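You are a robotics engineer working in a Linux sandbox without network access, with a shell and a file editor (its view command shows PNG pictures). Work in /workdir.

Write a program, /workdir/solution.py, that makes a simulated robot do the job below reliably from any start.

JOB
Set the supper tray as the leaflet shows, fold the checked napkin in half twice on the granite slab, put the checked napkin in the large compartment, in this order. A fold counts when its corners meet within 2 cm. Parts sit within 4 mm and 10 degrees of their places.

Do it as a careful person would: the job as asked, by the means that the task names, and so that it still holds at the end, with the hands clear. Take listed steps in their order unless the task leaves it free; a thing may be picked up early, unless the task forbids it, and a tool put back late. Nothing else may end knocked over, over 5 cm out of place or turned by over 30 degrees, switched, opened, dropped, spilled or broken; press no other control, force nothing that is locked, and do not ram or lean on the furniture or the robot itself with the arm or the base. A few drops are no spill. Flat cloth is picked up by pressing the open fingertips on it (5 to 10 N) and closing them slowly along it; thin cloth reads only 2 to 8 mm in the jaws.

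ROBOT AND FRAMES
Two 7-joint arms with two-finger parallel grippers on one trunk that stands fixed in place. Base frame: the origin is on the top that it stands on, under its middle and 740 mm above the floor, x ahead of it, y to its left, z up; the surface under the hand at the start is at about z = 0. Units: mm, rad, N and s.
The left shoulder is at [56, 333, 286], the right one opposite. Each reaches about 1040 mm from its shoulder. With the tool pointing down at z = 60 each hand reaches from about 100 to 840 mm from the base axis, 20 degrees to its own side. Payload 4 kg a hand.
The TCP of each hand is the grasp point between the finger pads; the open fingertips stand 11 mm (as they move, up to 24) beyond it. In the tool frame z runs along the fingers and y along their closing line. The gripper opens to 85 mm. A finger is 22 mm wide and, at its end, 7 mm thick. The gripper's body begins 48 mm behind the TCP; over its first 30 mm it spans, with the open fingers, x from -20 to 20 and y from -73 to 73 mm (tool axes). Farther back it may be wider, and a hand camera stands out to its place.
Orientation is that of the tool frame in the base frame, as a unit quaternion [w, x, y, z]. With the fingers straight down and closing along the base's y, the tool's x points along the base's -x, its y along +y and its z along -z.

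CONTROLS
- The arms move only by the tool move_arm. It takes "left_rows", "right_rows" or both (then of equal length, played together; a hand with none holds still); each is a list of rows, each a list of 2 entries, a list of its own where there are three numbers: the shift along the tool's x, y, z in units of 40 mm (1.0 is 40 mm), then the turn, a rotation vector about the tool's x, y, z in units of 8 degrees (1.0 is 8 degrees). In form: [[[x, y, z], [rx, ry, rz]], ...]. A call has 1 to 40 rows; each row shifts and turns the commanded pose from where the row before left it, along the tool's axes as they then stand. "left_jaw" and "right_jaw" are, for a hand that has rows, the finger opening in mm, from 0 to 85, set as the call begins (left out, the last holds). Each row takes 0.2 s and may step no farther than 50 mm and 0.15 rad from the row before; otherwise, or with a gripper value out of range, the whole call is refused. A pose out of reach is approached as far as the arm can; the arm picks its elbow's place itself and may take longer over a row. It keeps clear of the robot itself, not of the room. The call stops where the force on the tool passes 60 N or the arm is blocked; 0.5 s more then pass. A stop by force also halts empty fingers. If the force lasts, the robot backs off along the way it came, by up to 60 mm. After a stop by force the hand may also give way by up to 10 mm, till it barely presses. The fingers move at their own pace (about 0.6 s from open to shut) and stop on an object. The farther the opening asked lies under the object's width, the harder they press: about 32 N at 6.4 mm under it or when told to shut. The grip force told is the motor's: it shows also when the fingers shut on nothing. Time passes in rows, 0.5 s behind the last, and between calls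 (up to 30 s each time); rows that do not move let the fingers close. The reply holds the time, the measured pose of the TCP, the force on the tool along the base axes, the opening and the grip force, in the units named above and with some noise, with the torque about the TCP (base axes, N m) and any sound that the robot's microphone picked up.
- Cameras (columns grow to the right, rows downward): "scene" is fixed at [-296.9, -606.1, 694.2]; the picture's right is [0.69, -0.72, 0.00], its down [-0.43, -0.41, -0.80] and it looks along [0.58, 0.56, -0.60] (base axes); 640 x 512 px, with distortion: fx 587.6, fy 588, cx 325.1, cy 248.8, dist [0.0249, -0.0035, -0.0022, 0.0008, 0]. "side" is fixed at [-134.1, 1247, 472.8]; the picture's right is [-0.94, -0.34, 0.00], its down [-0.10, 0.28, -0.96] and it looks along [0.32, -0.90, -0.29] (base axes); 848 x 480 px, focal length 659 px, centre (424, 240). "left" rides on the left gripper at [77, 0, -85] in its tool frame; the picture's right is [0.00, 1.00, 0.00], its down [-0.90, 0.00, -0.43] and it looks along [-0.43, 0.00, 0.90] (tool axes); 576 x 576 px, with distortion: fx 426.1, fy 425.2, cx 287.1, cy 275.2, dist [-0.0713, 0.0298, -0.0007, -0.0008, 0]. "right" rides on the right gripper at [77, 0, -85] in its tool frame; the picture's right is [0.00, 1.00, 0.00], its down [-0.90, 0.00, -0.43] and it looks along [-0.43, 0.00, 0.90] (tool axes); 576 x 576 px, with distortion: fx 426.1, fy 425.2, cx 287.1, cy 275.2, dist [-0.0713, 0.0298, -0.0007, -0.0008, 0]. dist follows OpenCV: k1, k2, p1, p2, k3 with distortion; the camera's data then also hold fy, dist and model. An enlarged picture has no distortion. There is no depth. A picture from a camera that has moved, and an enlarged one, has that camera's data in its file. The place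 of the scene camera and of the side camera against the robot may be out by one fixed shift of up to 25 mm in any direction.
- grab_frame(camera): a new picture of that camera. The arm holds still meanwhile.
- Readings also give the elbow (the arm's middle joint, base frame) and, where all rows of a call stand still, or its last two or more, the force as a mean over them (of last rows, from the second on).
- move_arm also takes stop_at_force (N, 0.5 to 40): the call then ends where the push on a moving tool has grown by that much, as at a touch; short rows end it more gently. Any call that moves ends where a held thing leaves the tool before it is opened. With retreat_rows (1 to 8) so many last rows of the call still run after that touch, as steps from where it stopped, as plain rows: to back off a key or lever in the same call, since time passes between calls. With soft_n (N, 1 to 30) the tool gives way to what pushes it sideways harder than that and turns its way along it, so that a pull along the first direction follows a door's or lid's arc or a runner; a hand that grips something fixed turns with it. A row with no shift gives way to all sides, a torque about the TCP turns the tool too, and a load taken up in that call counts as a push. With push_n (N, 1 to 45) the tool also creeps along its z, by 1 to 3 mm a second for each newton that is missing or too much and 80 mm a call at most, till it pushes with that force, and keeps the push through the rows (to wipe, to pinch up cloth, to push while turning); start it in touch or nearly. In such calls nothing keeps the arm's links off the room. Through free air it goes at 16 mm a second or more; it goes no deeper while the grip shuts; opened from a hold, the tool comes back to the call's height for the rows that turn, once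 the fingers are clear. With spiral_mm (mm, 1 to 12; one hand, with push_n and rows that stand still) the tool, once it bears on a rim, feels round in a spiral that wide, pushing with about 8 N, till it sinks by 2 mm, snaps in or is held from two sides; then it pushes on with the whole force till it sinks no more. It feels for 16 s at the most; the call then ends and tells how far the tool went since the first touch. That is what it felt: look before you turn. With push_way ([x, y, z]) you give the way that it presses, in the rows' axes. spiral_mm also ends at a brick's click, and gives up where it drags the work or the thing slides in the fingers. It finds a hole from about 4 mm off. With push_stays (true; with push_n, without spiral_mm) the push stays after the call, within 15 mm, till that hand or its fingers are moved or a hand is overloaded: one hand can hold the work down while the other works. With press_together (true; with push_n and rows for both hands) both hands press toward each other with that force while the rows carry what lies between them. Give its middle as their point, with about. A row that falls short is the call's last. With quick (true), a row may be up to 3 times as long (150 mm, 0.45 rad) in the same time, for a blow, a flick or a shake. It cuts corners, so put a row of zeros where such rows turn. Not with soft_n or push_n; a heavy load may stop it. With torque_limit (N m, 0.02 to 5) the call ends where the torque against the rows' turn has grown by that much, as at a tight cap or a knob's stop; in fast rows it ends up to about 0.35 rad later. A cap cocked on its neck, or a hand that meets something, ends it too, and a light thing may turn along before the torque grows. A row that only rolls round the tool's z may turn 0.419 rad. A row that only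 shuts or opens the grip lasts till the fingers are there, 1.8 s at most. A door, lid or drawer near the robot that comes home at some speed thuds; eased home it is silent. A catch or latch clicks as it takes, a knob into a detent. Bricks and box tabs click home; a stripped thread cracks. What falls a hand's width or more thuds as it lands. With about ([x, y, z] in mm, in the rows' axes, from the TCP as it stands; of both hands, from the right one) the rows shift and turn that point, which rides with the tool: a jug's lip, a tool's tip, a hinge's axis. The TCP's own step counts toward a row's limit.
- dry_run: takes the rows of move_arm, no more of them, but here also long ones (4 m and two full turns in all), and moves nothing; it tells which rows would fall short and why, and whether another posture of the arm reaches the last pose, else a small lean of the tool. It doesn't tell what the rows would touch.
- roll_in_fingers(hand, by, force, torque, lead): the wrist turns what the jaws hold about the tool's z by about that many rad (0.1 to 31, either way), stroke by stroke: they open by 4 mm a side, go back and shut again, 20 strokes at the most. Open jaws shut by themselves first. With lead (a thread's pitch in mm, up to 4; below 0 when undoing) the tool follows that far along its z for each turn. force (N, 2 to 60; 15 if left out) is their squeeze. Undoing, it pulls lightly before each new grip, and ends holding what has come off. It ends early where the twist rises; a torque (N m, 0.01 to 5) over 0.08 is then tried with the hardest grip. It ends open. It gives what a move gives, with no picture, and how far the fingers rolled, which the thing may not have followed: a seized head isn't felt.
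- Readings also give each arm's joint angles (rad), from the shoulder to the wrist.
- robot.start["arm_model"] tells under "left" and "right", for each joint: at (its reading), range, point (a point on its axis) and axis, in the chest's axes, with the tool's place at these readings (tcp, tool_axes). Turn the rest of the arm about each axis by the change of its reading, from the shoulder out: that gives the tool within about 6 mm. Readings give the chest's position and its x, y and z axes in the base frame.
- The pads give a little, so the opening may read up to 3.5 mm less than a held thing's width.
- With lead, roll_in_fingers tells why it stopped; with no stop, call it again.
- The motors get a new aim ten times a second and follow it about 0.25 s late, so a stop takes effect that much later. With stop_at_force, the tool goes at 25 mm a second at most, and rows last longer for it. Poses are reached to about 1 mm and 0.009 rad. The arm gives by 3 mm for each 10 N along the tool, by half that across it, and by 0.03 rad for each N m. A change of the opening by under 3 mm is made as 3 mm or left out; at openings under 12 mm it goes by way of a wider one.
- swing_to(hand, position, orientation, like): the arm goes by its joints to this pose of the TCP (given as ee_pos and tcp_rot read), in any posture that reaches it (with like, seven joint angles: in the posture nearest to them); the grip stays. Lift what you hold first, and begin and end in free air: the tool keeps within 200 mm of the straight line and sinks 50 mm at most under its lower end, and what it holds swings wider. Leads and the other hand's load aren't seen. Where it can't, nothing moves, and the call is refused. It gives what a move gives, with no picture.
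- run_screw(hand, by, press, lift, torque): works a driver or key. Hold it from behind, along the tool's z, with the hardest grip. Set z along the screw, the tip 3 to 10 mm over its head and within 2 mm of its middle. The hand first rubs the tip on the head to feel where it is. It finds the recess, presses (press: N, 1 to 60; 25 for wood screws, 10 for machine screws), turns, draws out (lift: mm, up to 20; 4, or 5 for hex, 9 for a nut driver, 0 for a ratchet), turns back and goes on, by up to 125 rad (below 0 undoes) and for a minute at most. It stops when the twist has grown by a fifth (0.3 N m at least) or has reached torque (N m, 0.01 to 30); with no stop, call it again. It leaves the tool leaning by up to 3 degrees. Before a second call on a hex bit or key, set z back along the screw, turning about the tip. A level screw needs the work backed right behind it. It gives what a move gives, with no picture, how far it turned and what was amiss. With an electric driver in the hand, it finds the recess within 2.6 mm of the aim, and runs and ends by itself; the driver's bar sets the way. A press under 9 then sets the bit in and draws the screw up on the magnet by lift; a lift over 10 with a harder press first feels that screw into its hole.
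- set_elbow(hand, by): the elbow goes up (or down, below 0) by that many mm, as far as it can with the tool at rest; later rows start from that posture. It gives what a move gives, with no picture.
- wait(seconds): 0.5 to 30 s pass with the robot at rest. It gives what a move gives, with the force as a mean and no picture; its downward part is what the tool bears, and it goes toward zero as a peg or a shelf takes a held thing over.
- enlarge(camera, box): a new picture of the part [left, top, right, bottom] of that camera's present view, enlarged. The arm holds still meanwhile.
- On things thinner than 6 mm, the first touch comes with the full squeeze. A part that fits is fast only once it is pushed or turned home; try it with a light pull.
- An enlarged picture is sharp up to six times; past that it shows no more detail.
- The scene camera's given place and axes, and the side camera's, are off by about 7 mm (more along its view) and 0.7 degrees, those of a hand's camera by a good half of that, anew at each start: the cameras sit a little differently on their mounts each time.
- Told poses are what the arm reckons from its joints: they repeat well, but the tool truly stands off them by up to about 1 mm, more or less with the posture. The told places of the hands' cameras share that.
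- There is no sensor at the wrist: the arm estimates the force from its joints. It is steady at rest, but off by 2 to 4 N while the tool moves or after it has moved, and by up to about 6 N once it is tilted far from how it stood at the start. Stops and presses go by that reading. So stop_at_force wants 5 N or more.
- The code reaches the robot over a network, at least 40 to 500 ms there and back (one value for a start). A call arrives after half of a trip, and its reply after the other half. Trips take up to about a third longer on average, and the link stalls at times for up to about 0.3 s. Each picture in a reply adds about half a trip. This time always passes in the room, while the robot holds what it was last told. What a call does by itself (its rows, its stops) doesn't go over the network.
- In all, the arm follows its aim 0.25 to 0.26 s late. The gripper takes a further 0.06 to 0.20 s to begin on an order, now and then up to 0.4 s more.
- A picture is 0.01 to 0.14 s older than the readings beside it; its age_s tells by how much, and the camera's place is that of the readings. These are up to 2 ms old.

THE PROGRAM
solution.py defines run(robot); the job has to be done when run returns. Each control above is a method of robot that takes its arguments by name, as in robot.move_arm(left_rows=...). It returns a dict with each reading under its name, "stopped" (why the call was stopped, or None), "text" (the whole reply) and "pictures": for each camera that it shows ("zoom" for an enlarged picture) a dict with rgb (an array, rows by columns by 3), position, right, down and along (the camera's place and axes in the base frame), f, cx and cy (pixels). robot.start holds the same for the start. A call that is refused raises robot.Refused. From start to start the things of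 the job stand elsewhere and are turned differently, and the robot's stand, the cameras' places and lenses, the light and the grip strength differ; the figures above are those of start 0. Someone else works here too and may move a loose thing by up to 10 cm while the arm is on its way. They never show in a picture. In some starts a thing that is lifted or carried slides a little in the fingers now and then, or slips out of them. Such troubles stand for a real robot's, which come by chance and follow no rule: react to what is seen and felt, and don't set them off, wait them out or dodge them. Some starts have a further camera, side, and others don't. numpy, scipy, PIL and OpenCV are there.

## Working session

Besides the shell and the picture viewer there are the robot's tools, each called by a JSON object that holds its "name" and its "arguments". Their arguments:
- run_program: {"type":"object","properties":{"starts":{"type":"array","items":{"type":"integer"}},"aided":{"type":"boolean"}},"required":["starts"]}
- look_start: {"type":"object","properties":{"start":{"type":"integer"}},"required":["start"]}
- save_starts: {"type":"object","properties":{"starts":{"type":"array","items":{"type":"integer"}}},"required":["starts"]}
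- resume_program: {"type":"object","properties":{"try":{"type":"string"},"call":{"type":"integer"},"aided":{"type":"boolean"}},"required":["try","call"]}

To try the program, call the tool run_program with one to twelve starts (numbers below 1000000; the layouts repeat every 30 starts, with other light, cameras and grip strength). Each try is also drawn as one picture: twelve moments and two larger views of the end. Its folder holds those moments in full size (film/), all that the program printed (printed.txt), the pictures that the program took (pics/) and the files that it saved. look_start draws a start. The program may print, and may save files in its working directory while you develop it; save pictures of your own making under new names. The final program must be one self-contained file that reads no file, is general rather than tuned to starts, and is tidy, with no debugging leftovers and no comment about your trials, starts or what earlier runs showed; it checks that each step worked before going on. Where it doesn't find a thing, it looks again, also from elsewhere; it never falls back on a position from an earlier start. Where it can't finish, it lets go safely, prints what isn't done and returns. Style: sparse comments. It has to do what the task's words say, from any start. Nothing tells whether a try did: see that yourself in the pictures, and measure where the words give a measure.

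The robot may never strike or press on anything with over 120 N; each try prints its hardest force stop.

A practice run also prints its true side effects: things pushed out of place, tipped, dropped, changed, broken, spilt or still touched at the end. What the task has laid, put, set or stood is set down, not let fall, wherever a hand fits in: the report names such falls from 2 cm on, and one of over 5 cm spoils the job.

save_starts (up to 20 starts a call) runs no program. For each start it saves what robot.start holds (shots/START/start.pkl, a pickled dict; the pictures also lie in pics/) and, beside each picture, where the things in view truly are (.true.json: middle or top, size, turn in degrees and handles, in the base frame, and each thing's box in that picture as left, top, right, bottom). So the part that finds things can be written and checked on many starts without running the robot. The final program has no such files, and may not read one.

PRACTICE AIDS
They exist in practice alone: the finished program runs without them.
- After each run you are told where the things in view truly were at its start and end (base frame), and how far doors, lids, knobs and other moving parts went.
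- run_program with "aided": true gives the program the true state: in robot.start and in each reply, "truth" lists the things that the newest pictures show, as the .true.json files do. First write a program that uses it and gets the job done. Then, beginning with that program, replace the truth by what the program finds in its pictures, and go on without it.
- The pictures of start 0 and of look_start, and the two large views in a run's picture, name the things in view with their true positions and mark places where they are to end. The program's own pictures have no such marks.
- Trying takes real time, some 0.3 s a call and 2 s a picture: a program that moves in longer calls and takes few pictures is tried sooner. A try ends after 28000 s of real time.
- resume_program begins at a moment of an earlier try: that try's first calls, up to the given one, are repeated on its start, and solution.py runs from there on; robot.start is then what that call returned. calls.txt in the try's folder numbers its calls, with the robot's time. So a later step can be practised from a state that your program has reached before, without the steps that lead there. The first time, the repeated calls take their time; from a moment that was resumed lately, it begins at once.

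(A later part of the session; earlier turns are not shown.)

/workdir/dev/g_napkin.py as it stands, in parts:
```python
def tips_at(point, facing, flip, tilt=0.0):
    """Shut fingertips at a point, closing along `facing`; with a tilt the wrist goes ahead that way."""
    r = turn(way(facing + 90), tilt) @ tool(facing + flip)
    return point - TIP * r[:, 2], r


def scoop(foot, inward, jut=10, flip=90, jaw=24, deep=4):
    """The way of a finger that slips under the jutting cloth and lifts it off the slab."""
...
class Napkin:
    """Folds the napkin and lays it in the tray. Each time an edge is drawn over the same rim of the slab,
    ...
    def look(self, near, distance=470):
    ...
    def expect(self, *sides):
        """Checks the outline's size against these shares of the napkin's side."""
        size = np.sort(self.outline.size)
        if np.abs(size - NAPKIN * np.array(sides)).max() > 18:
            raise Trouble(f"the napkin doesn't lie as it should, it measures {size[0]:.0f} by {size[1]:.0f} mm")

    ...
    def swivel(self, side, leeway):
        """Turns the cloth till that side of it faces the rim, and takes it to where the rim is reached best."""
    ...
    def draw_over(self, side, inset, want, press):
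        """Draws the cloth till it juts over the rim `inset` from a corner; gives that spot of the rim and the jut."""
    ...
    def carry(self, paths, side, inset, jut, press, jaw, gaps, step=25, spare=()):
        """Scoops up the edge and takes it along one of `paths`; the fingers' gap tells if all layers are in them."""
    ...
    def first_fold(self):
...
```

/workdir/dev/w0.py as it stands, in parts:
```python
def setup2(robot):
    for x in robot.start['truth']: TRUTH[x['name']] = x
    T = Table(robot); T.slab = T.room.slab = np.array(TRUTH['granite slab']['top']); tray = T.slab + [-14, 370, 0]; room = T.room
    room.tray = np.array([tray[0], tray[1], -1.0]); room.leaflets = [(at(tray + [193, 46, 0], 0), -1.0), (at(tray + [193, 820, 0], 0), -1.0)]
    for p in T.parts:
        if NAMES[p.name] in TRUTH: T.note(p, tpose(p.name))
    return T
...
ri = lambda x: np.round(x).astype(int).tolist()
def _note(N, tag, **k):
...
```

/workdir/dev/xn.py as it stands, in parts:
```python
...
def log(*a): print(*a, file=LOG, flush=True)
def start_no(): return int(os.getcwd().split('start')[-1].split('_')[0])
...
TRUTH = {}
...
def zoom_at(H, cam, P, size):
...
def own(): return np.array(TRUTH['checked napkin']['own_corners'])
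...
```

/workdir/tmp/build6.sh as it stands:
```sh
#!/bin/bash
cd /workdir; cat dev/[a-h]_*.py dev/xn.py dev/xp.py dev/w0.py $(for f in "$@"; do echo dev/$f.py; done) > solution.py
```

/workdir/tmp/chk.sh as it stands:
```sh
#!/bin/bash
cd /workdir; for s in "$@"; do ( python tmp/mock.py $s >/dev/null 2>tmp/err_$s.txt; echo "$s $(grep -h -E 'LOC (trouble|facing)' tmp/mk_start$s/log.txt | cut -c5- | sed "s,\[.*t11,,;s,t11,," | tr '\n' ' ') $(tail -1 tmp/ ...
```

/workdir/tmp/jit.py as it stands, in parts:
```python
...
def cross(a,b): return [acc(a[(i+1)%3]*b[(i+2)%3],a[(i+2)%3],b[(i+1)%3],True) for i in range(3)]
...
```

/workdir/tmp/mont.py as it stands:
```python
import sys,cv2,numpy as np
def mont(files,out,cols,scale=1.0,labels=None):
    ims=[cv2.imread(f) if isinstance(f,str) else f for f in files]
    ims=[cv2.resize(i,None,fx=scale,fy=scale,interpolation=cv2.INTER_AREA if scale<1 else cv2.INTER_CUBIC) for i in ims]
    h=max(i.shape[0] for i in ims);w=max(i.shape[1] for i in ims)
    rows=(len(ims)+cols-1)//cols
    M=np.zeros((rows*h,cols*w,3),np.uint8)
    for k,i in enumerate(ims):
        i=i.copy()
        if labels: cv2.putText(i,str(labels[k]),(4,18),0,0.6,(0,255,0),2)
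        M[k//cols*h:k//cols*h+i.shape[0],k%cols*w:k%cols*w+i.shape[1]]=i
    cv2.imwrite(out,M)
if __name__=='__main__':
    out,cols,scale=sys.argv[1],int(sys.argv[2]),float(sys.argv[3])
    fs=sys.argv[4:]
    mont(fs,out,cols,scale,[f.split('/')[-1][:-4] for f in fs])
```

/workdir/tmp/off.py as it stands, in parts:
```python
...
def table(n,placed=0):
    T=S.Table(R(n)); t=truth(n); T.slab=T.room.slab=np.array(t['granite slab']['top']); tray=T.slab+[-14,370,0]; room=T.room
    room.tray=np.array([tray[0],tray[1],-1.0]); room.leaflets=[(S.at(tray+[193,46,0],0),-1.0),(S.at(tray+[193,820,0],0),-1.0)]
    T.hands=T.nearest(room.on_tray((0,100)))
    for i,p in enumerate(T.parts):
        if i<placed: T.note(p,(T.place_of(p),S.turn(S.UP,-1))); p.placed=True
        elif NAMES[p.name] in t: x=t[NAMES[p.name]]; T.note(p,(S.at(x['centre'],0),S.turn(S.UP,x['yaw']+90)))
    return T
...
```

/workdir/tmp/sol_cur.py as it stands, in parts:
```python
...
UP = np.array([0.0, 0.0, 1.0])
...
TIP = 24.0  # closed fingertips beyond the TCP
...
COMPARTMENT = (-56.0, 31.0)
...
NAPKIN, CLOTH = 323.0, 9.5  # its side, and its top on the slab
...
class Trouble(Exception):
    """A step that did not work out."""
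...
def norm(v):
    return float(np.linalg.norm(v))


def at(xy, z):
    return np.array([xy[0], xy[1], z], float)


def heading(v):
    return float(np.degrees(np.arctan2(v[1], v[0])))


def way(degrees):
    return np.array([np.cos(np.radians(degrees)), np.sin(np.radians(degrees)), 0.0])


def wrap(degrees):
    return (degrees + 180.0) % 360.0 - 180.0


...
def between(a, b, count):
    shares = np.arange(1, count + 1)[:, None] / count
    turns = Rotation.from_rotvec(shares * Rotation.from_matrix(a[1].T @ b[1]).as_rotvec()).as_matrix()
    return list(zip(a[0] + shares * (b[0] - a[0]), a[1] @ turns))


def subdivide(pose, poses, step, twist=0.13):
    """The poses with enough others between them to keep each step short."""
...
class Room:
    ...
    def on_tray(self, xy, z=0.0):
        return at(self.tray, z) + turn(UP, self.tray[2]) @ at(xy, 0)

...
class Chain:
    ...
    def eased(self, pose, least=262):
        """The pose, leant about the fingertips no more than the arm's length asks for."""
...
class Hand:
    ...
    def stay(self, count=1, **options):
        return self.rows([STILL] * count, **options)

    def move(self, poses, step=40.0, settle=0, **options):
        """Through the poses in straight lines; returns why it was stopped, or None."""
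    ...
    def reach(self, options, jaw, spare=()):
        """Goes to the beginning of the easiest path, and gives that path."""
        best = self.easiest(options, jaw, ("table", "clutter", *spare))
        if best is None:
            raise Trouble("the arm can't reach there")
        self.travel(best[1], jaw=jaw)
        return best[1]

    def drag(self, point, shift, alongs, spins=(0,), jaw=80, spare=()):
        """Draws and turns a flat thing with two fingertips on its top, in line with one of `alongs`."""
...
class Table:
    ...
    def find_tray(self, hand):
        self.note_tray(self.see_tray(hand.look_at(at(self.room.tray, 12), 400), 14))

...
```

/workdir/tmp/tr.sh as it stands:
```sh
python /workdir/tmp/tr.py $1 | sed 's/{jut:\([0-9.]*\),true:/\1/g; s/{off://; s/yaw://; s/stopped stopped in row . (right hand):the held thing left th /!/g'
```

```bash
cd /workdir; bash tmp/tr.sh 065 | cut -c1-220; ls runs/064_start16028/ runs/064_start16028/pics | head -80; cat tmp/v5.py; cat dev/xn.py dev/xp.py
```

```text
16200 0 g1.5 one [-4,5] [2,3] t26 | g1.9 two [-1,5] [-2,4] [-8,5] sp 9 t34 | f-91 g3.0 end [2,-6] [2,-7] [67,-74] sp 100 t24 [3,2],ext:88,[157,160]} 
16232 2 g1.5 one [-6,2] [7,1] t26 | g2.0 two [2,7] [1,4] [-2,10] sp 10 t31 | f-90 g2.7 end [-3,-8] [-2,-8] [58,-79] sp 99 t25 [13,5],ext:93,[157,160]} 
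16268 8 g1.5 one [-2,7] [0,6] t26 | g2.0 two [-2,3] [2,2] [-5,1] sp 7 t30 | !f-91 g2.8 end [4,-3] [-1,-6] [62,-75] sp 97 t25 [6,8],ext:91,[159,159]} 
16301 11 g1.4 one [-3,5] [2,4] t26 | g2.2 two [4,4] [2,-1] [-4,1] sp 9 t32 | f-91 g3.2 end [-3,-24] [-13,-47] [0,-69] sp 69 t35 [9,-3],ext:96,[157,158]} 
16333 13 g1.5 one [-5,3] [4,2] t26 | g2.1 two [11,14] [2,8] [-1,12] sp 18 t32 | f-91 g2.7 end [-5,-8] [0,-10] [44,-65] sp 78 t29 [4,5],ext:88,[160,158]} 
16369 19 g1.6 one [-3,3] [10,0] t26 | g2.0 two [2,4] [2,4] [-1,13] sp 13 t32 | f-90 g2.8 end [-2,-6] [-2,-8] [3,-17] sp 17 t30 [-7,4],ext:90,[158,160]} 
16401 21 g1.6 one [-6,1] [9,-1] t26 | g1.9 two [2,8] [2,5] [-2,11] sp 11 t32 | f-91 g2.9 end [1,-7] [2,-5] [5,-12] sp 13 t26 [3,4],ext:90,[157,160]} 
16417 7 g1.6 one [-1,2] [10,0] t26 | g2.0 two [1,3] [3,3] [0,14] sp 14 t31 | f-90 g3.2 end [-2,-6] [-4,-8] [0,-18] sp 18 t29 [1,6],ext:88,[158,162]} 
16441 1 g1.7 one [-1,6] [6,3] t26 | g2.0 two [1,2] [4,-6] [-1,1] sp 9 t65 | f-91 g2.9 end [2,-1] [-1,-6] [9,5] sp 15 t42 [7,-5],ext:88,[159,160]} 
16473 3 g1.7 one [-2,4] [5,3] t25 | g2.0 two [1,2] [2,-8] [-2,-2] sp 10 t38 | f-90 g2.9 end [1,2] [-3,-4] [3,2] sp 8 t31 [6,-6],ext:94,[161,161]} 
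16504 4 g1.6 one [-6,5] [0,3] t25 | g1.9 two [0,6] [4,-2] [0,0] sp 9 t49 | f-90 g2.9 end [6,0] [2,-6] [6,1] sp 8 t32 [5,-6],ext:87,[160,157]} 
16536 6 g1.6 one [-6,4] [6,1] t26 | g1.9 two [4,5] [1,-10] [0,-3] sp 15 t52 | f-91 g3.2 end [9,-4] [1,-7] [8,-5] sp 10 t34 [8,-5],ext:89,[159,160]} 
runs/064_start16028/:
calls.txt
film
film.png
log.txt
pics
printed.txt
rec.jsonl
solution.py
views.pkl

runs/064_start16028/pics:
000_left.json
000_left.png
000_right.json
000_right.png
000_scene.json
000_scene.png
000_side.json
000_side.png
005_right.json
005_right.png
007_right.json
007_right.png
010_right.json
010_right.png
012_right.json
012_right.png
021_right.json
021_right.png
024_right.json
024_right.png
039_right.json
039_right.png
048_right.json
048_right.png
057_right.json
057_right.png
059_right.json
059_right.png
071_right.json
071_right.png
083_right.json
083_right.png
091_right.json
091_right.png
100_zoom.json
100_zoom.png
106_right.json
106_right.png
from u2 import *
from mont import mont
ims=[];lb=[]
for a in sys.argv[3:]:
    s,*ks=a.split(':'); d=glob.glob('/workdir/runs/%s_start%s'%(sys.argv[1],s))[0]; V,P=views(d)
    lo,hi=int(ks[0]),int(ks[1])
    for v,p in zip(V,P):
        if lo<=v['call']<=hi: ims.append(cv2.convertScaleAbs(cv2.imread(p),alpha=1.2)); lb.append('%s %d %s'%(s[-3:],v['call'],v['tag']))
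mont(ims[:24],'/workdir/tmp/m1.png',int(sys.argv[2]),2.6/int(sys.argv[2]),lb[:24])

import os, time, pickle
from itertools import combinations
np.set_printoptions(precision=1, suppress=True, linewidth=200)
LOG = open('log.txt', 'a')
def log(*a): print(*a, file=LOG, flush=True)
def start_no(): return int(os.getcwd().split('start')[-1].split('_')[0])
_call = Hand.call
TRUTH = {}
def _logged(self, control, **k):
    t = time.time()
    r = _call(self, control, **k); h = self.side
    for x in r.get('truth', []): TRUTH[x['name']] = x
    if h+'_ee_pos' in r:
        known = ('_ee_pos','_tcp_rot','_ft_force','_torque','_finger_gap','_grasp_force','_joint angles','_elbow','chest','time','joints allow','mean force','stops so far')
        extra = [l[:200] for l in r['text'].split('\n') if not any(x in l.split(':')[0] for x in known)]
        log('%.1f' % r['time'], control, h, {a: (len(v) if 'rows' in a and not isinstance(v, int) else v) for a, v in k.items() if a not in ('hand','position','orientation','like')}, '->', r[h+'_ee_pos'], 'F', r[h+'_ft_force'], 'T', r[h+'_torque'], 'gap', r[h+'_finger_gap'], r[h+'_grasp_force'], 'q', np.round(r[h+'_joint angles'], 2).tolist(), extra or '', 'real %.1f' % (time.time()-t))
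    return r
Hand.call = _logged
def zoom_at(H, cam, P, size):
    c = H.robot.start['pictures'].get(cam)
    if c is None:
        f = sorted(__import__('glob').glob('/workdir/runs/*_start%d/pics/000_%s.json' % (start_no(), cam)))[0]; c = __import__('json').load(open(f)); c['rgb'] = cv2.imread(f[:-4] + 'png')
    d = np.array(P, float) - c['position']; z = d @ c['along']
    u, v = c['cx'] + c['f']*(d @ c['right'])/z, c['cy'] + c['f']*(d @ c['down'])/z
    h, w = c['rgb'].shape[:2]; a = min(w/2, size/2*c['f']/z); b = a*h/w
    u = np.clip(u, a, w-a); v = np.clip(v, b, h-b)
    return H.call('enlarge', camera=cam, box=[int(x) for x in (u-a, v-b, u+a, v+b)])['pictures']['zoom']
def own(): return np.array(TRUTH['checked napkin']['own_corners'])
def setup(robot, sides=('right',)):
    for x in robot.start['truth']: TRUTH[x['name']] = x
    slab = np.array(TRUTH['granite slab']['top']); tray = slab + [-14, 370, 0]
    room = Room(); room.tray = np.array([tray[0], tray[1], -1.0]); room.leaflets = [(at(np.array(TRUTH['leaflet']['centre']) - [96, -2, 0], 0), -1.0, 212) if 'leaflet' in TRUTH else (at(tray + [193, 46, 0], 0), -1.0, 232), (at(tray + [193, 820, 0], 0), -1.0, 235)]
    for n, r, h in (('soup cup', 42, 68), ('soup cup cover', 42, 34), ('salt pot', 17, 54), ('pepper pot', 17, 54), ('relish dish', 26, 32)):
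        if n in TRUTH: room.posts[n] = [(TRUTH[n]['centre'][:2], r, h)]
    rd = dict(robot.start); hands = {s: Hand(robot, rd, room, s) for s in ('left', 'right')}
    L = hands['left']; L.travel([L.cartesian([118, 420, 350, 0, 0, 0])])
    H = hands['right']; b = heading(H.chain.base - tray)
    views = [H.look_at(at(tray, 12), 440, [b + o + d for d in (0, -20, 20, -40, 40)], raise_by=6) for o in (-80, 0, 80)]
    room.tray, H.mount, q = fit_tray(views, room.tray, H.mount, True)
    log('calibrated', room.tray, H.mount.round(2).tolist(), q)
    pickle.dump(H.mount, open('mount.pkl', 'wb'))
    return hands, slab
def look_cloth(H, near, dist, tag, z=9.5):
    V = H.look_at(at(near, z), dist, [89, 179, 269, 359]); O = see_napkin(V, at(near, z))
    log('PIC', tag, 'size', O.size, 'whole', O.whole)
    return O
class Fr:
    def __init__(s, K1, u, v, order): s.K1, s.u, s.v, s.order = at(K1, 0), u, v, list(order)
    def P(s, a, b): return s.K1 + a*s.u + b*s.v
    def n(s, f): return np.sin(np.radians(f))*s.u + np.cos(np.radians(f))*s.v
    def hd(s, f): return heading(s.n(f))
    def note(s, tag):
        t = TRUTH['checked napkin']; c = own()[s.order]
        L = np.array([[round((k - s.K1) @ s.u), round((k - s.K1) @ s.v), k[2]] for k in c]).astype(int)
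        log('LOC', tag, L.tolist(), 'top', int(t['top_z']), t['lies_open'], (L[0]-L[2])[:2].tolist(), (L[1]-L[3])[:2].tolist(), 'sp', int(max(norm(a-b) for a, b in combinations(c, 2)))); return c
def track5(pts, flip, z0):
    out = []
    for p, h, hd, t, *r in pts:
        R = turn(np.cross(UP, way(hd)), t) @ turn(way(hd), r[0] if r else 0) @ tool(hd + flip)
        out.append((at(p, z0 + h) - TIP*R[:, 2], R))
    return out
def rollpath(F, g, end, D, phi1, h, k, last, tilt, t0=0, tend=30, roll=0, rise=45, hend=12, hd0=0):
    D0 = norm(at(end - g, 0)); f0 = np.degrees(np.arctan2((end-g) @ F.u, (end-g) @ F.v))
    pts = [(g, 0, F.hd(hd0), t0, roll), (g + 0.3*rise*F.n(0), 0.6*rise, F.hd(hd0*0.7 + k*phi1*0.3), t0 + (tilt-t0)*0.6, roll*0.6), (g + 0.9*rise*F.n(phi1/2), rise, F.hd(hd0*0.3 + k*phi1*0.7), tilt, roll*0.3), (g + D*F.n(phi1), 30 + (h-20), F.hd(k*phi1), tilt)]
    for s in np.linspace(0, 1, 7)[1:]:
        f = phi1 + (f0-phi1)*s
        pts.append((g + (D + (D0-D)*s)*F.n(f), h if s < 0.9 else hend, F.hd(k*phi1*(1-s) + last*s), min(tilt, tend + 45*(1-s))))
    return pts
def pinch(H, pose, jaw, force=7, lift=0.0):
    p, R = pose; p = p + (TIP - reach_of_tips(jaw))*R[:, 2] + lift*UP
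    H.move([(p + 2*UP, R)], step=20, jaw=jaw)
    H.stay(3, push_n=force)
    H.stay(2, push_n=force, jaw=0)
    log('pinched', H.gap)
def release(H, v, kind, z0, opening=22):
    H.stay(1, jaw=opening)
    p, R = H.pose
    if kind == 0:
        H.move([(p + 8*UP - 12*R[:, 2], R), (p - 25*R[:, 2] + 70*UP, R)], step=25)
    else:
        low = (hand_points(int(opening))[:40*3] @ R.T + p)[:, 2].min()
        low = (hand_points(int(opening)) @ R.T + p)[:, 2].min()
        p = p + (z0 + 1.5 - low)*UP
        H.move([(p, R), (p + kind*v, R), (p + (kind + 10)*v + 70*UP, R)], step=12)
import json
def rec(kind, **k):
    with open('rec.jsonl', 'a') as f: print(json.dumps(dict(kind=kind, **k), default=lambda x: np.round(np.asarray(x, float), 1).tolist()), file=f)
def loc(F): return np.array([[(k - F.K1) @ F.u, (k - F.K1) @ F.v, k[2]] for k in own()[F.order]])
def roll2(F, g, end, D, P):
    phi, h, k, last, tilt, rise, hd0 = (P[x] for x in 'phi h k last tilt rise hd0'.split()); t0 = P.get('t0', 0)
    D0 = norm(at(end - g, 0)); f0 = np.degrees(np.arctan2((end-g) @ F.u, (end-g) @ F.v)); y1 = k*phi - hd0
    pts = [(g, 0, F.hd(hd0), t0), (g + 0.3*rise*F.n(hd0), 0.6*rise, F.hd(hd0*0.7 + y1*0.3), t0 + (tilt-t0)*0.6), (g + 0.9*rise*F.n((phi + hd0)/2), rise, F.hd(hd0*0.3 + y1*0.7), tilt), (g + D*F.n(phi), 10 + h, F.hd(y1), tilt, P['roll']*0.5)]
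    for s in np.linspace(0, 1, 7)[1:]:
        f = phi + (f0-phi)*s; b = np.sin(np.pi*s)
        pts.append((g + (D + (D0-D)*s + P['bulge']*b)*F.n(f), h if s < 0.9 else P.get('hend', 12), F.hd(k*phi*(1-s) + last*s - hd0 + P['ymid']*b), min(tilt, P.get('tend', 30) + 45*(1-s)), P['roll']*(b if s > 0.5 else 0.5 + b/2)))
    return pts
def pinch2(H, F, inner, hd, flip, jaw, dh, force, still, ztop):
    """inner: where the inner finger's face stands."""
    n = way(hd); tl = lambda g: -np.degrees(np.arcsin(min(dh/max(g, 14), 0.14)))
    p, R = track5([(inner - jaw/2*n, -dh/2, hd, tl(jaw))], flip, ztop)[0]
    p = p + (TIP - reach_of_tips(jaw))*R[:, 2]
    H.move([(p + 2*UP, R)], step=20, jaw=jaw, settle=1)
    H.stay(3, push_n=force)
    gs = [jaw] + [g for g in np.arange(jaw - 8, 13, -8)] + [0]
    for g0, g1 in zip(gs, gs[1:]):
        R = H.pose[1]
        shift = R.T @ (n*(g0 - g1)/2*still*(1 if g1 else 0.5)) - [0, 0, reach_of_tips(g1) - reach_of_tips(g0)]
        spin = R.T @ np.cross(UP, n)*(tl(g1) - tl(g0))
        H.rows([[(shift/40).tolist(), (spin/8).tolist()], STILL], jaw=g1, push_n=force)
    log('pinched', H.gap)
def feasible(H, W, gap=0):
    if os.environ.get("DBG"): log("feas", H.room.clearance(W, gap, ("table",)), H.chain.follow(H.joints[None], subdivide(H.pose, W, 40)), H.joints.round(2).tolist())
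    return H.room.clearance(W, gap, ('table',)) > 5 and H.chain.follow(H.joints[None], subdivide(H.pose, W, 40))[0] < 0.97
def errs(F, tag, **k):
    L = loc(F); log('LOC', tag, L[:, :2].round().astype(int).tolist(), 'top', int(TRUTH['checked napkin']['top_z']), (L[0]-L[2])[:2].round().astype(int).tolist(), (L[1]-L[3])[:2].round().astype(int).tolist(),
        'sp', int(max(norm((a-b)[:2]) for a, b in combinations(L, 2))), k or ''); rec(tag, K=L, **k); return L
def rub(H, p, d, force, z=10.5, jaw=0):
    d = at(d, 0); hd = heading(d)
    path = lambda f: [(at(p, z + 45 + TIP), tool(hd + f)), (at(p, z + 3 + TIP), tool(hd + f)), (at(p + d, z + TIP), tool(hd + f)), (at(p + d, z + 45 + TIP), tool(hd + f))]
    b = H.easiest([(abs(H.polar(path(f)[0])[3] - H.polar(H.pose)[3])/900, path(f)) for f in (0, 90, 180, -90)], jaw, spare=('table',))
    if b is None: log('LOC unreachable rub'); return
    W = b[1]; H.travel(W, jaw=jaw); H.move(W[1:2], step=25); H.stay(3, push_n=force); q, R = H.pose
    H.move([(q + d, R)], step=6, push_n=force, settle=1); q, R = H.pose
    H.move([(q + 45*UP, R)], step=25)
def straddle(H, pose, jaw, force):
    p, R = pose; p = p + (TIP - reach_of_tips(jaw))*R[:, 2]
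    H.move([(p + 2*UP, R)], step=20, jaw=jaw, settle=1); H.stay(3, push_n=force)
    gs = [jaw] + [g for g in np.arange(jaw - 12, 13, -12)] + [0]
    for g0, g1 in zip(gs, gs[1:]):
        H.rows([[[0, 0, -(reach_of_tips(g1) - reach_of_tips(g0))/40], [0, 0, 0]], STILL], jaw=g1, push_n=force)
    log('pinched', H.gap)
NAMES = dict(cup='soup cup', cover='soup cup cover', dish='relish dish', salt='salt pot', pepper='pepper pot', spoon='beech soup spoon')
COUNT = [0]; LAST = {}; HELD = [None]; TAG = ['']
_logged2 = Hand.call
def tpose(n):
    t = TRUTH[NAMES[n]]; return at(t['centre'], t['foot_top_z'][0]), turn(UP, t['yaw'] + 90)
def _watch(self, control, **k):
    try: r = _logged2(self, control, **k)
    except self.robot.Refused as e: log('LOC refused', control, e); raise
    COUNT[0] += 1
    if r.get('stopped') and 'stop_at_force' not in k: log('LOC stopped', r['stopped'])
    if 'spiral_mm' in k: log('LOC spiral', [l for l in r['text'].split('\n') if 'spiral' in l or 'touch' in l or 'felt' in l])
    for n, t in TRUTH.items():
        if 'centre' not in t or n in ('empanada', 'checked napkin'): continue
        s = np.array([*t['centre'], t.get('yaw', 0), t.get('tilt', 0)], float)
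        if HELD[0] and n == NAMES[HELD[0]]: pass
        elif n in LAST and (norm((s - LAST[n])[:3]) > 2.5 or s[4] - LAST[n][4] > 3): log('LOC moved', n, LAST[n], s, 'call', COUNT[0], control, self.pose[0])
        LAST[n] = s
    return r
Hand.call = _watch
_picture = Hand.picture
def _tagged(self):
    v = _picture(self)
    with open('views.pkl', 'ab') as f: pickle.dump(dict(tag=TAG[0], call=COUNT[0], side=self.side, pose=self.pose, gap=self.gap, mount=self.mount, wood=self.wood, truth=dict(TRUTH), tray=self.room.tray), f)
    return v
Hand.picture = _tagged
def trace(owner, name, show=None, tag=True):
    f = getattr(owner, name) if owner else globals()[name]
    def g(*a, **k):
        old = TAG[0]; part = next((x for x in a if isinstance(x, Part)), None) or next((x.part for x in a if isinstance(x, Move)), None)
        if tag: TAG[0] = name + (' ' + part.name if part else '')
        if name == 'put': HELD[0] = part.name
        try: r = f(*a, **k)
        except Trouble as e: log('LOC trouble in', name, e); raise
        finally:
            TAG[0] = old
            if name == 'put': HELD[0] = None
        if show:
            text = show(r, part, *a)
            if text is not None: log('LOC', name, part.name if part else '', text, '#%d' % COUNT[0])
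        return r
    setattr(owner, name, g) if owner else globals().__setitem__(name, g)
def err(part): return (part.pose[0] - tpose(part.name)[0]) if NAMES[part.name] in TRUTH else None
trace(Table, 'overview'); trace(Table, 'use', lambda r, p, T, h: (h.side, T.room.tray, h.mount) if r else None)
trace(Table, 'survey', lambda r, p, T, o: ([l[0] for l in T.room.leaflets], [(q.name, q.pose[0][:2]) for q in T.parts]))
trace(Table, 'look_for'); trace(Table, 'take', lambda r, p, T, m: None if r else (r, m.hand.gap, err(p))); trace(Table, 'put', lambda r, p, T, m: None if r else r)
trace(Table, 'sits', lambda r, p, T, h, _, *x: (bool(r), 'off', (p.pose[0] - T.place_of(p))[:2], 'true', NAMES[p.name] in TRUTH and (tpose(p.name)[0] - T.place_of(p, np.array([*TRUTH['supper tray']['centre'][:2], TRUTH['supper tray']['yaw'] + 90])), TRUTH[NAMES[p.name]]['tilt'], TRUTH[NAMES[p.name]]['yaw'])))
trace(Table, 'see_tray', lambda r, p, T, v, span: r - T.room.tray if norm(r - T.room.tray) > 3 or norm(r - T.room.tray) == 0 else None, False)
trace(Hand, 'travel', None, False)
trace(None, 'plan_move', lambda r, p, *a: None if r else 'none')
```

```bash
cd /workdir/tmp; cat > v10.py <<'E'
from u2 import *
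from mont import mont
ims=[];lb=[]
for s in sys.argv[3:]:
    d=glob.glob('/workdir/runs/%s_start%s'%(sys.argv[1],s))[0]
    z=sorted(glob.glob(d+'/pics/*_zoom.png'))[:1]
    for p in z: ims.append(cv2.convertScaleAbs(cv2.imread(p),alpha=1.2)); lb.append(s)
mont(ims,'/workdir/tmp/m1.png',int(sys.argv[2]),2.6/int(sys.argv[2]),lb)
E
python v10.py 064 4 16001 16028 15937 16070 15983 16135 16081 16144; grep -B12 -A6 'LOC shut 2.7' ../runs/065_start16232/log.txt | tail -22 | cut -c1-260;  grep -B12 -A6 'LOC shut 2.9' ../runs/065_start16473/log.txt | tail -22 | cut -c1-260
```

```text
164.5 move_arm right {'right_rows': 10, 'right_jaw': 85.0} -> [394.0, -386.4, 381.1] F [1.0, 1.7, -0.3] T [-0.11, 0.19, -0.04] gap 84.8 0.0 q [-1.31, 0.3, -1.25, 1.51, 0.04, 1.56, 1.63]  real 2.9
167.8 move_arm right {'right_rows': 10, 'right_jaw': 80.0} -> [389.5, -325.5, 65.9] F [0.8, 1.5, 0.2] T [-0.19, -0.1, -0.01] gap 80.1 0.0 q [-0.5, 0.6, -0.7, 2.2, 0.71, 0.58, 0.84]  real 3.0
169.0 move_arm right {'right_rows': 3} -> [390.9, -326.1, 25.2] F [0.7, 0.7, -2.2] T [-0.12, -0.13, 0.2] gap 80.1 0.0 q [-0.39, 0.68, -0.55, 2.22, 0.84, 0.46, 0.72]  real 2.7
170.2 move_arm right {'right_rows': 3, 'push_n': 3.0} -> [391.4, -326.5, 23.1] F [-0.4, 0.5, 4.5] T [-0.15, -0.07, 0.09] gap 80.4 1.9 q [-0.38, 0.68, -0.54, 2.22, 0.85, 0.45, 0.71]  real 4.2
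171.6 move_arm right {'right_rows': 4, 'push_n': 3.0} -> [390.3, -329.2, 23.2] F [0.8, 2.9, 3.6] T [-0.24, 0.09, -0.03] gap 80.4 1.0 q [-0.39, 0.68, -0.53, 2.23, 0.85, 0.44, 0.7]  real 5.8
172.6 move_arm right {'right_rows': 2} -> [389.4, -330.1, 66.6] F [-0.6, 1.6, -0.2] T [-0.2, -0.1, 0.03] gap 80.1 0.0 q [-0.5, 0.59, -0.68, 2.2, 0.7, 0.58, 0.82]  real 3.1
175.3 move_arm right {'right_rows': 10, 'right_jaw': 85.0} -> [393.2, -390.7, 381.0] F [0.0, -0.4, -0.7] T [-0.03, -0.15, -0.1] gap 84.8 0.1 q [-1.32, 0.28, -1.22, 1.51, 0.03, 1.55, 1.66]  real 3.1
LOC facing -90
180.4 move_arm right {'right_rows': 17, 'right_jaw': 40.0} -> [378.8, -384.8, 89.3] F [-0.1, 1.8, 1.8] T [-0.31, -0.14, 0.25] gap 40.5 0.0 q [-1.1, 0.83, -0.61, 1.96, -0.21, 0.89, 0.74]  real 5.7
182.2 move_arm right {'right_rows': 5} -> [378.6, -385.0, 34.8] F [0.0, 0.4, -1.1] T [0.1, -0.02, 0.17] gap 40.5 0.1 q [-1.08, 0.96, -0.57, 1.97, -0.19, 0.77, 0.77]  real 2.9
186.4 move_arm right {'right_rows': 18} -> [378.9, -345.0, 44.1] F [1.9, 1.6, -0.1] T [-0.22, 0.0, 0.19] gap 40.5 0.1 q [-1.02, 0.92, -0.6, 2.05, -0.23, 0.68, 0.73]  real 12.9
187.6 move_arm right {'right_rows': 1, 'right_jaw': 0.0} -> [378.9, -345.1, 44.1] F [1.7, 1.6, -0.3] T [-0.19, -0.04, 0.19] gap 2.7 33.8 q [-1.02, 0.92, -0.6, 2.05, -0.23, 0.68, 0.73]  real 4.7
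LOC shut 2.7
196.2 move_arm right {'right_rows': 40} -> [336.2, 71.4, 278.5] F [0.5, -0.2, -1.7] T [0.07, -0.16, 0.15] gap 2.7 34.4 q [0.6, 0.4, -0.49, 1.52, 0.18, 1.13, -1.12]  real 46.1
204.8 move_arm right {'right_rows': 40} -> [295.9, 190.9, 55.0] F [0.0, 0.3, -0.9] T [0.13, -0.19, 0.16] gap 2.7 33.8 q [0.82, 0.8, -0.41, 1.68, 0.37, 0.46, -1.39]  real 47.4
206.0 move_arm right {'right_rows': 2} -> [295.9, 167.7, 37.8] F [1.7, 1.3, 4.4] T [-0.05, 0.16, 0.29] gap 3.2 34.0 q [0.7, 0.8, -0.4, 1.94, 0.4, 0.02, -1.35]  real 7.2
207.0 move_arm right {'right_rows': 1, 'right_jaw': 22.0} -> [296.0, 166.7, 35.9] F [0.6, 0.5, -2.0] T [-0.1, 0.06, 0.18] gap 22.4 0.0 q [0.7, 0.81, -0.41, 1.93, 0.4, 0.04, -1.35]  real 5.0
208.4 move_arm right {'right_rows': 4} -> [295.0, 154.9, 128.0] F [0.6, 0.3, -1.1] T [-0.07, -0.21, 0.15] gap 22.4 0.2 q [0.53, 0.64, -0.64, 1.92, 0.42, 0.28, -1.37]  real 5.5
211.3 move_arm right {'right_rows': 8, 'right_jaw': 85.0} -> [245.3, 232.6, 240.9] F [3.2, 1.4, -0.6] T [-0.07, 0.18, -0.07] gap 85.2 0.1 q [1.17, 0.73, -0.43, 1.09, 0.52, 1.38, -1.61]  real 2.9
146.5 move_arm right {'right_rows': 4, 'right_jaw': 85.0} -> [271.3, -713.9, 311.0] F [2.4, -0.6, 0.8] T [-0.06, 0.32, 0.09] gap 84.7 0.0 q [-1.68, 0.69, -1.1, 1.23, 0.42, 1.7, 2.24]  real 1.5
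150.9 move_arm right {'right_rows': 17, 'right_jaw': 80.0} -> [240.1, -660.3, 66.6] F [2.2, 0.1, 0.4] T [-0.02, 0.31, 0.09] gap 80.0 0.0 q [-1.42, 0.6, -0.48, 2.06, 0.48, 0.59, 0.6]  real 4.4
152.0 move_arm right {'right_rows': 3} -> [240.0, -660.5, 24.4] F [2.4, -0.7, 0.3] T [0.16, 0.26, -0.03] gap 80.0 0.1 q [-1.35, 0.69, -0.39, 2.08, 0.56, 0.47, 0.54]  real 2.3
153.2 move_arm right {'right_rows': 3, 'push_n': 4.3} -> [239.7, -660.9, 23.4] F [2.1, -0.2, 5.7] T [0.23, 0.33, -0.05] gap 80.3 1.5 q [-1.35, 0.69, -0.39, 2.08, 0.56, 0.47, 0.54]  real 4.3
155.2 move_arm right {'right_rows': 7, 'push_n': 4.3} -> [208.8, -660.2, 23.5] F [4.1, -1.2, 3.8] T [0.06, 0.5, -0.03] gap 80.3 0.6 q [-1.42, 0.67, -0.38, 2.13, 0.57, 0.44, 0.58]  real 7.8
156.1 move_arm right {'right_rows': 2} -> [208.6, -660.0, 67.0] F [3.6, 1.0, 1.3] T [-0.28, 0.47, -0.02] gap 80.0 0.1 q [-1.49, 0.58, -0.48, 2.1, 0.49, 0.57, 0.66]  real 3.1
158.8 move_arm right {'right_rows': 10, 'right_jaw': 85.0} -> [154.1, -659.2, 381.3] F [2.5, 0.7, 0.8] T [-0.18, 0.29, -0.01] gap 84.7 0.2 q [-2.17, 0.07, -0.71, 1.59, -0.19, 1.47, 1.47]  real 2.3
LOC facing -90
164.2 move_arm right {'right_rows': 17, 'right_jaw': 40.0} -> [153.4, -643.8, 89.4] F [1.8, 1.4, 1.3] T [-0.23, 0.3, -0.16] gap 40.0 0.1 q [-2.28, 0.72, -0.49, 2.23, -0.71, 0.61, 0.94]  real 5.7
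165.8 move_arm right {'right_rows': 5} -> [153.8, -643.6, 34.8] F [1.5, -0.4, 0.5] T [-0.05, 0.21, 0.12] gap 40.0 0.0 q [-2.3, 0.9, -0.51, 2.24, -0.75, 0.44, 1.06]  real 2.5
170.0 move_arm right {'right_rows': 18} -> [195.7, -644.5, 43.8] F [0.9, 0.1, 0.0] T [-0.07, 0.08, 0.12] gap 40.0 0.1 q [-2.23, 0.89, -0.6, 2.27, -0.84, 0.35, 1.03]  real 13.7
171.1 move_arm right {'right_rows': 1, 'right_jaw': 0.0} -> [195.9, -644.3, 43.9] F [0.7, -0.7, 0.4] T [-0.01, 0.05, 0.08] gap 2.9 32.6 q [-2.22, 0.88, -0.59, 2.27, -0.84, 0.35, 1.03]  real 4.9
LOC shut 2.9
179.7 move_arm right {'right_rows': 40} -> [302.4, -345.4, 278.1] F [0.2, 0.6, 0.2] T [-0.15, -0.03, 0.07] gap 2.9 32.8 q [-0.3, -0.12, -0.2, 2.06, -0.03, 1.19, -0.66]  real 45.5
188.3 move_arm right {'right_rows': 40} -> [296.0, -234.4, 53.0] F [1.1, -0.1, 0.0] T [-0.17, 0.24, 0.18] gap 2.9 32.7 q [-0.52, 0.62, -0.73, 2.47, 0.46, 0.22, -0.57]  real 48.0
189.4 move_arm right {'right_rows': 2} -> [295.7, -258.6, 35.6] F [1.4, 0.9, 3.7] T [0.05, 0.36, 0.13] gap 3.2 32.8 q [-0.9, 0.87, -0.84, 2.44, 0.55, 0.25, -0.32]  real 6.7
190.9 move_arm right {'right_rows': 1, 'right_jaw': 22.0} -> [296.3, -257.8, 35.6] F [2.0, 1.1, 0.7] T [-0.13, 0.24, 0.16] gap 22.3 0.0 q [-0.9, 0.88, -0.84, 2.44, 0.55, 0.25, -0.32]  real 8.8
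192.3 move_arm right {'right_rows': 4} -> [296.9, -269.5, 126.5] F [2.0, 1.7, -2.5] T [-0.06, 0.21, 0.09] gap 22.3 0.0 q [-1.2, 0.71, -1.25, 2.36, 0.31, 0.61, -0.24]  real 5.9
194.6 move_arm right {'right_rows': 8} -> [390.5, -246.8, 349.7] F [-1.3, -0.5, 1.4] T [-0.09, -0.23, 0.0] gap 22.3 0.0 q [-0.81, 0.28, -1.33, 1.62, 0.26, 1.46, -0.54]  real 3.5
```

View /workdir/tmp/m1.png

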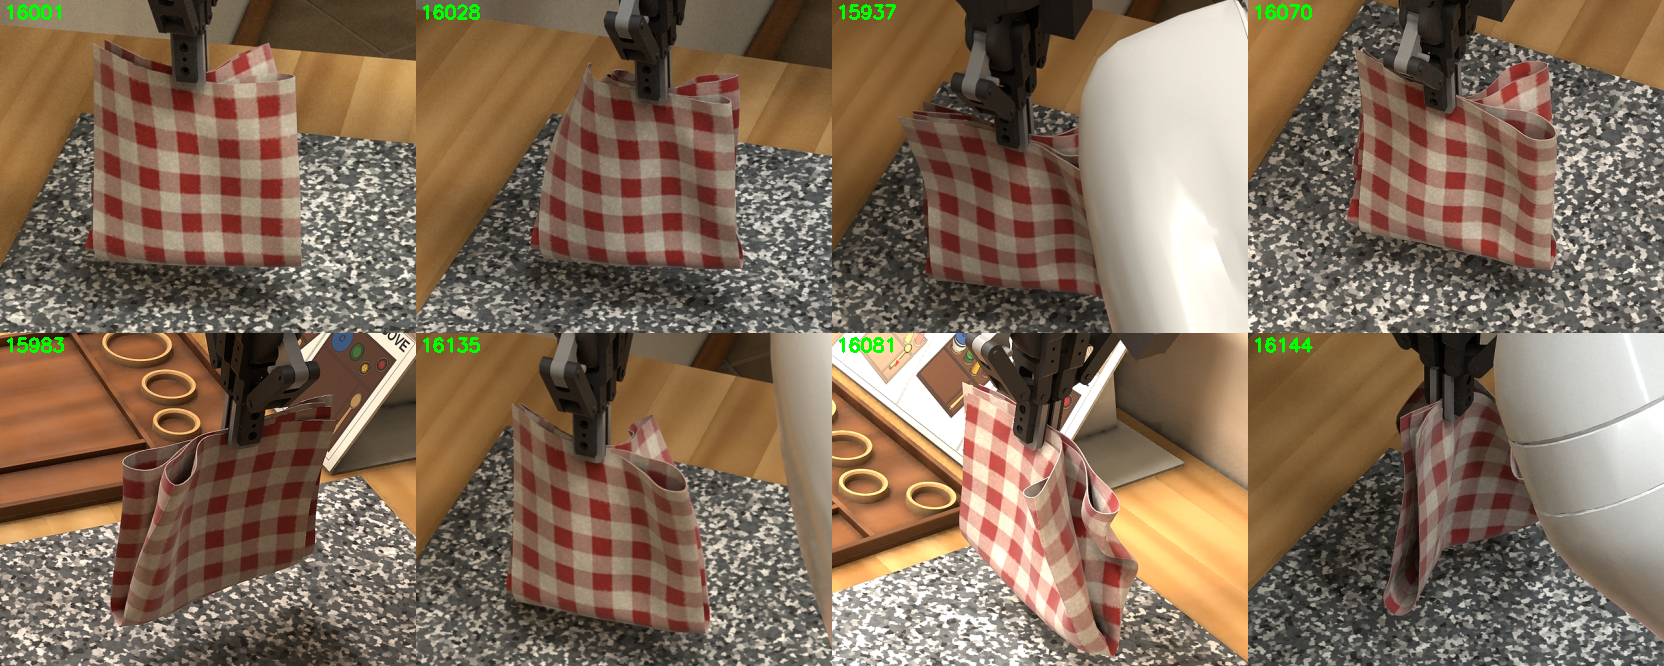

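```bash
cd /workdir; cat > dev/w9.py <<'E'

TUNE = dict(jut=12.5, deep=20, jaw=40, press=48, inset=68, L=1, short=None, drift=None, step=16, land=0)
LIFT = {1: ((46, 60, 22), (72, 95, 8), (115, 145, 0), (135, 190, 0), (135, 255, 0)),
        2: ((50, 50, 2), (80, 80, -10), (120, 135, -5), (140, 190, 0), (140, 255, 0))}
def lay4(self, foot, jut):
    chain, inward, box, options = self.hand.chain, self.inward, self.room.on_tray(COMPARTMENT), []
    offset = 0.45 * (foot - self.centre) @ np.cross(UP, -inward)
    for facing, flip, lean in product(self.room.tray[2] + np.array([90, 0, -90]), (90, -90), (28, 18, 8)):
        end = box + (67 - jut) * way(facing) + offset * way(facing + 90)
        lift = [chain.eased(tips_at(at(foot + far * inward, z), heading(-inward), flip, tilt)) for far, z, tilt in LIFT[TUNE['L']]]
        land = [chain.eased(tips_at(at(end - far * way(facing), z), facing, flip, min(tilt, lean)))
                for far, z, tilt in ((185, 255, 0), (185, 190, 0), (140, 146, 0), (100, 108, 0), (63, 72, 3), (30, 40, 12), (9, 22, 22), (0, 14, 28))]
        if min(norm((p - chain.base)[:2]) for p, _ in subdivide(lift[-1], land, 40)) > 190:
            options.append((abs(wrap(facing - heading(-inward))) / 400 + (28 - lean) / 60, scoop(foot, inward, jut, -flip, TUNE['jaw'], TUNE['deep']) + lift + land))
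    _note(self, 'drawn', jut=round(float(jut), 1)); self.foot = foot
    return options
def mark(N, tag):
    if 'own_corners' not in TRUTH.get('checked napkin', {}): return
    p, r = N.hand.pose; tip = p + TIP * r[:, 2]; F = np.array([-N.inward, N.aside, UP]).T
    ref = tip if N.hand.gap < 10 else N.foot
    log('TRC', tag, 'tip', ri((tip - N.foot) @ F), ri((own()[N.order] - ref) @ F))
def transport(N):
    hand, jaw = N.hand, TUNE['jaw']
    N.table.find_tray(N.hand); N.swivel(N.inward, 80)
    for more in (0, 2, -2):
        path = hand.reach(lay4(N, *N.draw_over(N.aside, TUNE['inset'], TUNE['jut'] + more, TUNE['press'])), jaw, ('tray',))
        hand.move(path[1:2], step=15, settle=1); mark(N, 'before'); hand.move(path[2:4], step=3); mark(N, 'risen'); hand.move(path[4:5], step=3); mark(N, 'pushed')
        zoom_at(hand, 'scene', at(N.foot + 40 * N.inward, 20), 260)
        hand.stay(jaw=0); log('LOC shut', hand.gap); mark(N, 'shut')
        if 2.45 < hand.gap < 4.2 or os.environ.get('MOCK'): break
        hand.stay(jaw=jaw); hand.move(path[3::-1], step=6); hand.drag(at(N.centre, CLOTH), 25 * N.inward, [np.cross(UP, N.inward)]); N.look(N.centre, 420)
    else: raise Trouble('no grip')
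    out = []
    for i, pose in enumerate(between(hand.pose, path[5], 2) + between(path[5], path[6], 2) + between(path[6], path[7], 2) + path[8:11]):
        hand.move([pose], step=TUNE['step']); mark(N, 'lift%d' % i)
        if i in (1, 3): zoom_at(hand, 'scene', at(hand.pose[0], max(hand.pose[0][2] - 50, 30)), 260)
        C = own()[N.order]; m = np.median(C, axis=0)
        if i in (1, 3, 5, 7, 8): out.append('/'.join(str(int(norm(c - m))) for c in C))
    log('LOC trace', ' '.join(out))
    if not TUNE['land']: return
    hand.move(path[11:], step=TUNE['step']); hand.stay(jaw=22); p, r = hand.pose
    hand.move([(p + 8 * UP - 12 * r[:, 2], r), (p + 70 * UP - 25 * r[:, 2], r)], step=25)
    N.look(N.room.on_tray(COMPARTMENT), 330); _note(N, 'end')
def second(self):
    side, (short, drift) = -self.aside, (2, -1.5) if self.in_front else (12, 1.5)
    short, drift = (x if TUNE[k] is None else TUNE[k] for k, x in (('short', short), ('drift', drift)))
    self.swivel(side, 60)
    self.carry(partial(self.fold_paths, side, slant=0, pivot=0, rise=52, short=short, drift=drift), side, inset=68, jut=10.5, press=48, jaw=24, gaps=(1.75, 2.5))
    self.look(self.centre + 80 * self.inward, 380); self.expect(0.5, 0.5)
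def run(robot):
    T = setup2(robot); N = Napkin(T); log('LOC variant', start_no() % 30); v = V[(start_no() - 13680) // 30 % 12]; TUNE.update(v)
    try: N.first_fold(); second(N); log('LOC variant', v); transport(N)
    except Trouble as e: log('LOC trouble', e)
V = [dict(), dict(short=18), dict(jut=16, deep=4), dict(short=18, jut=14, deep=6, L=2)] * 2 + [dict(), dict(short=18), dict(jut=16, deep=4), dict(short=18, jut=14, deep=6, L=2)]
E
bash tmp/build6.sh w9; bash tmp/chk.sh 0 2>&1 | tail; python - <<'E'
L=[0,2,8,11,13,19,21,7,1,15,18,17]
print([16560+30*i+l for i,l in enumerate(L)])
E
```

```text
0 facing -91  
[16560, 16592, 16628, 16661, 16693, 16729, 16761, 16777, 16801, 16845, 16878, 16907]
```

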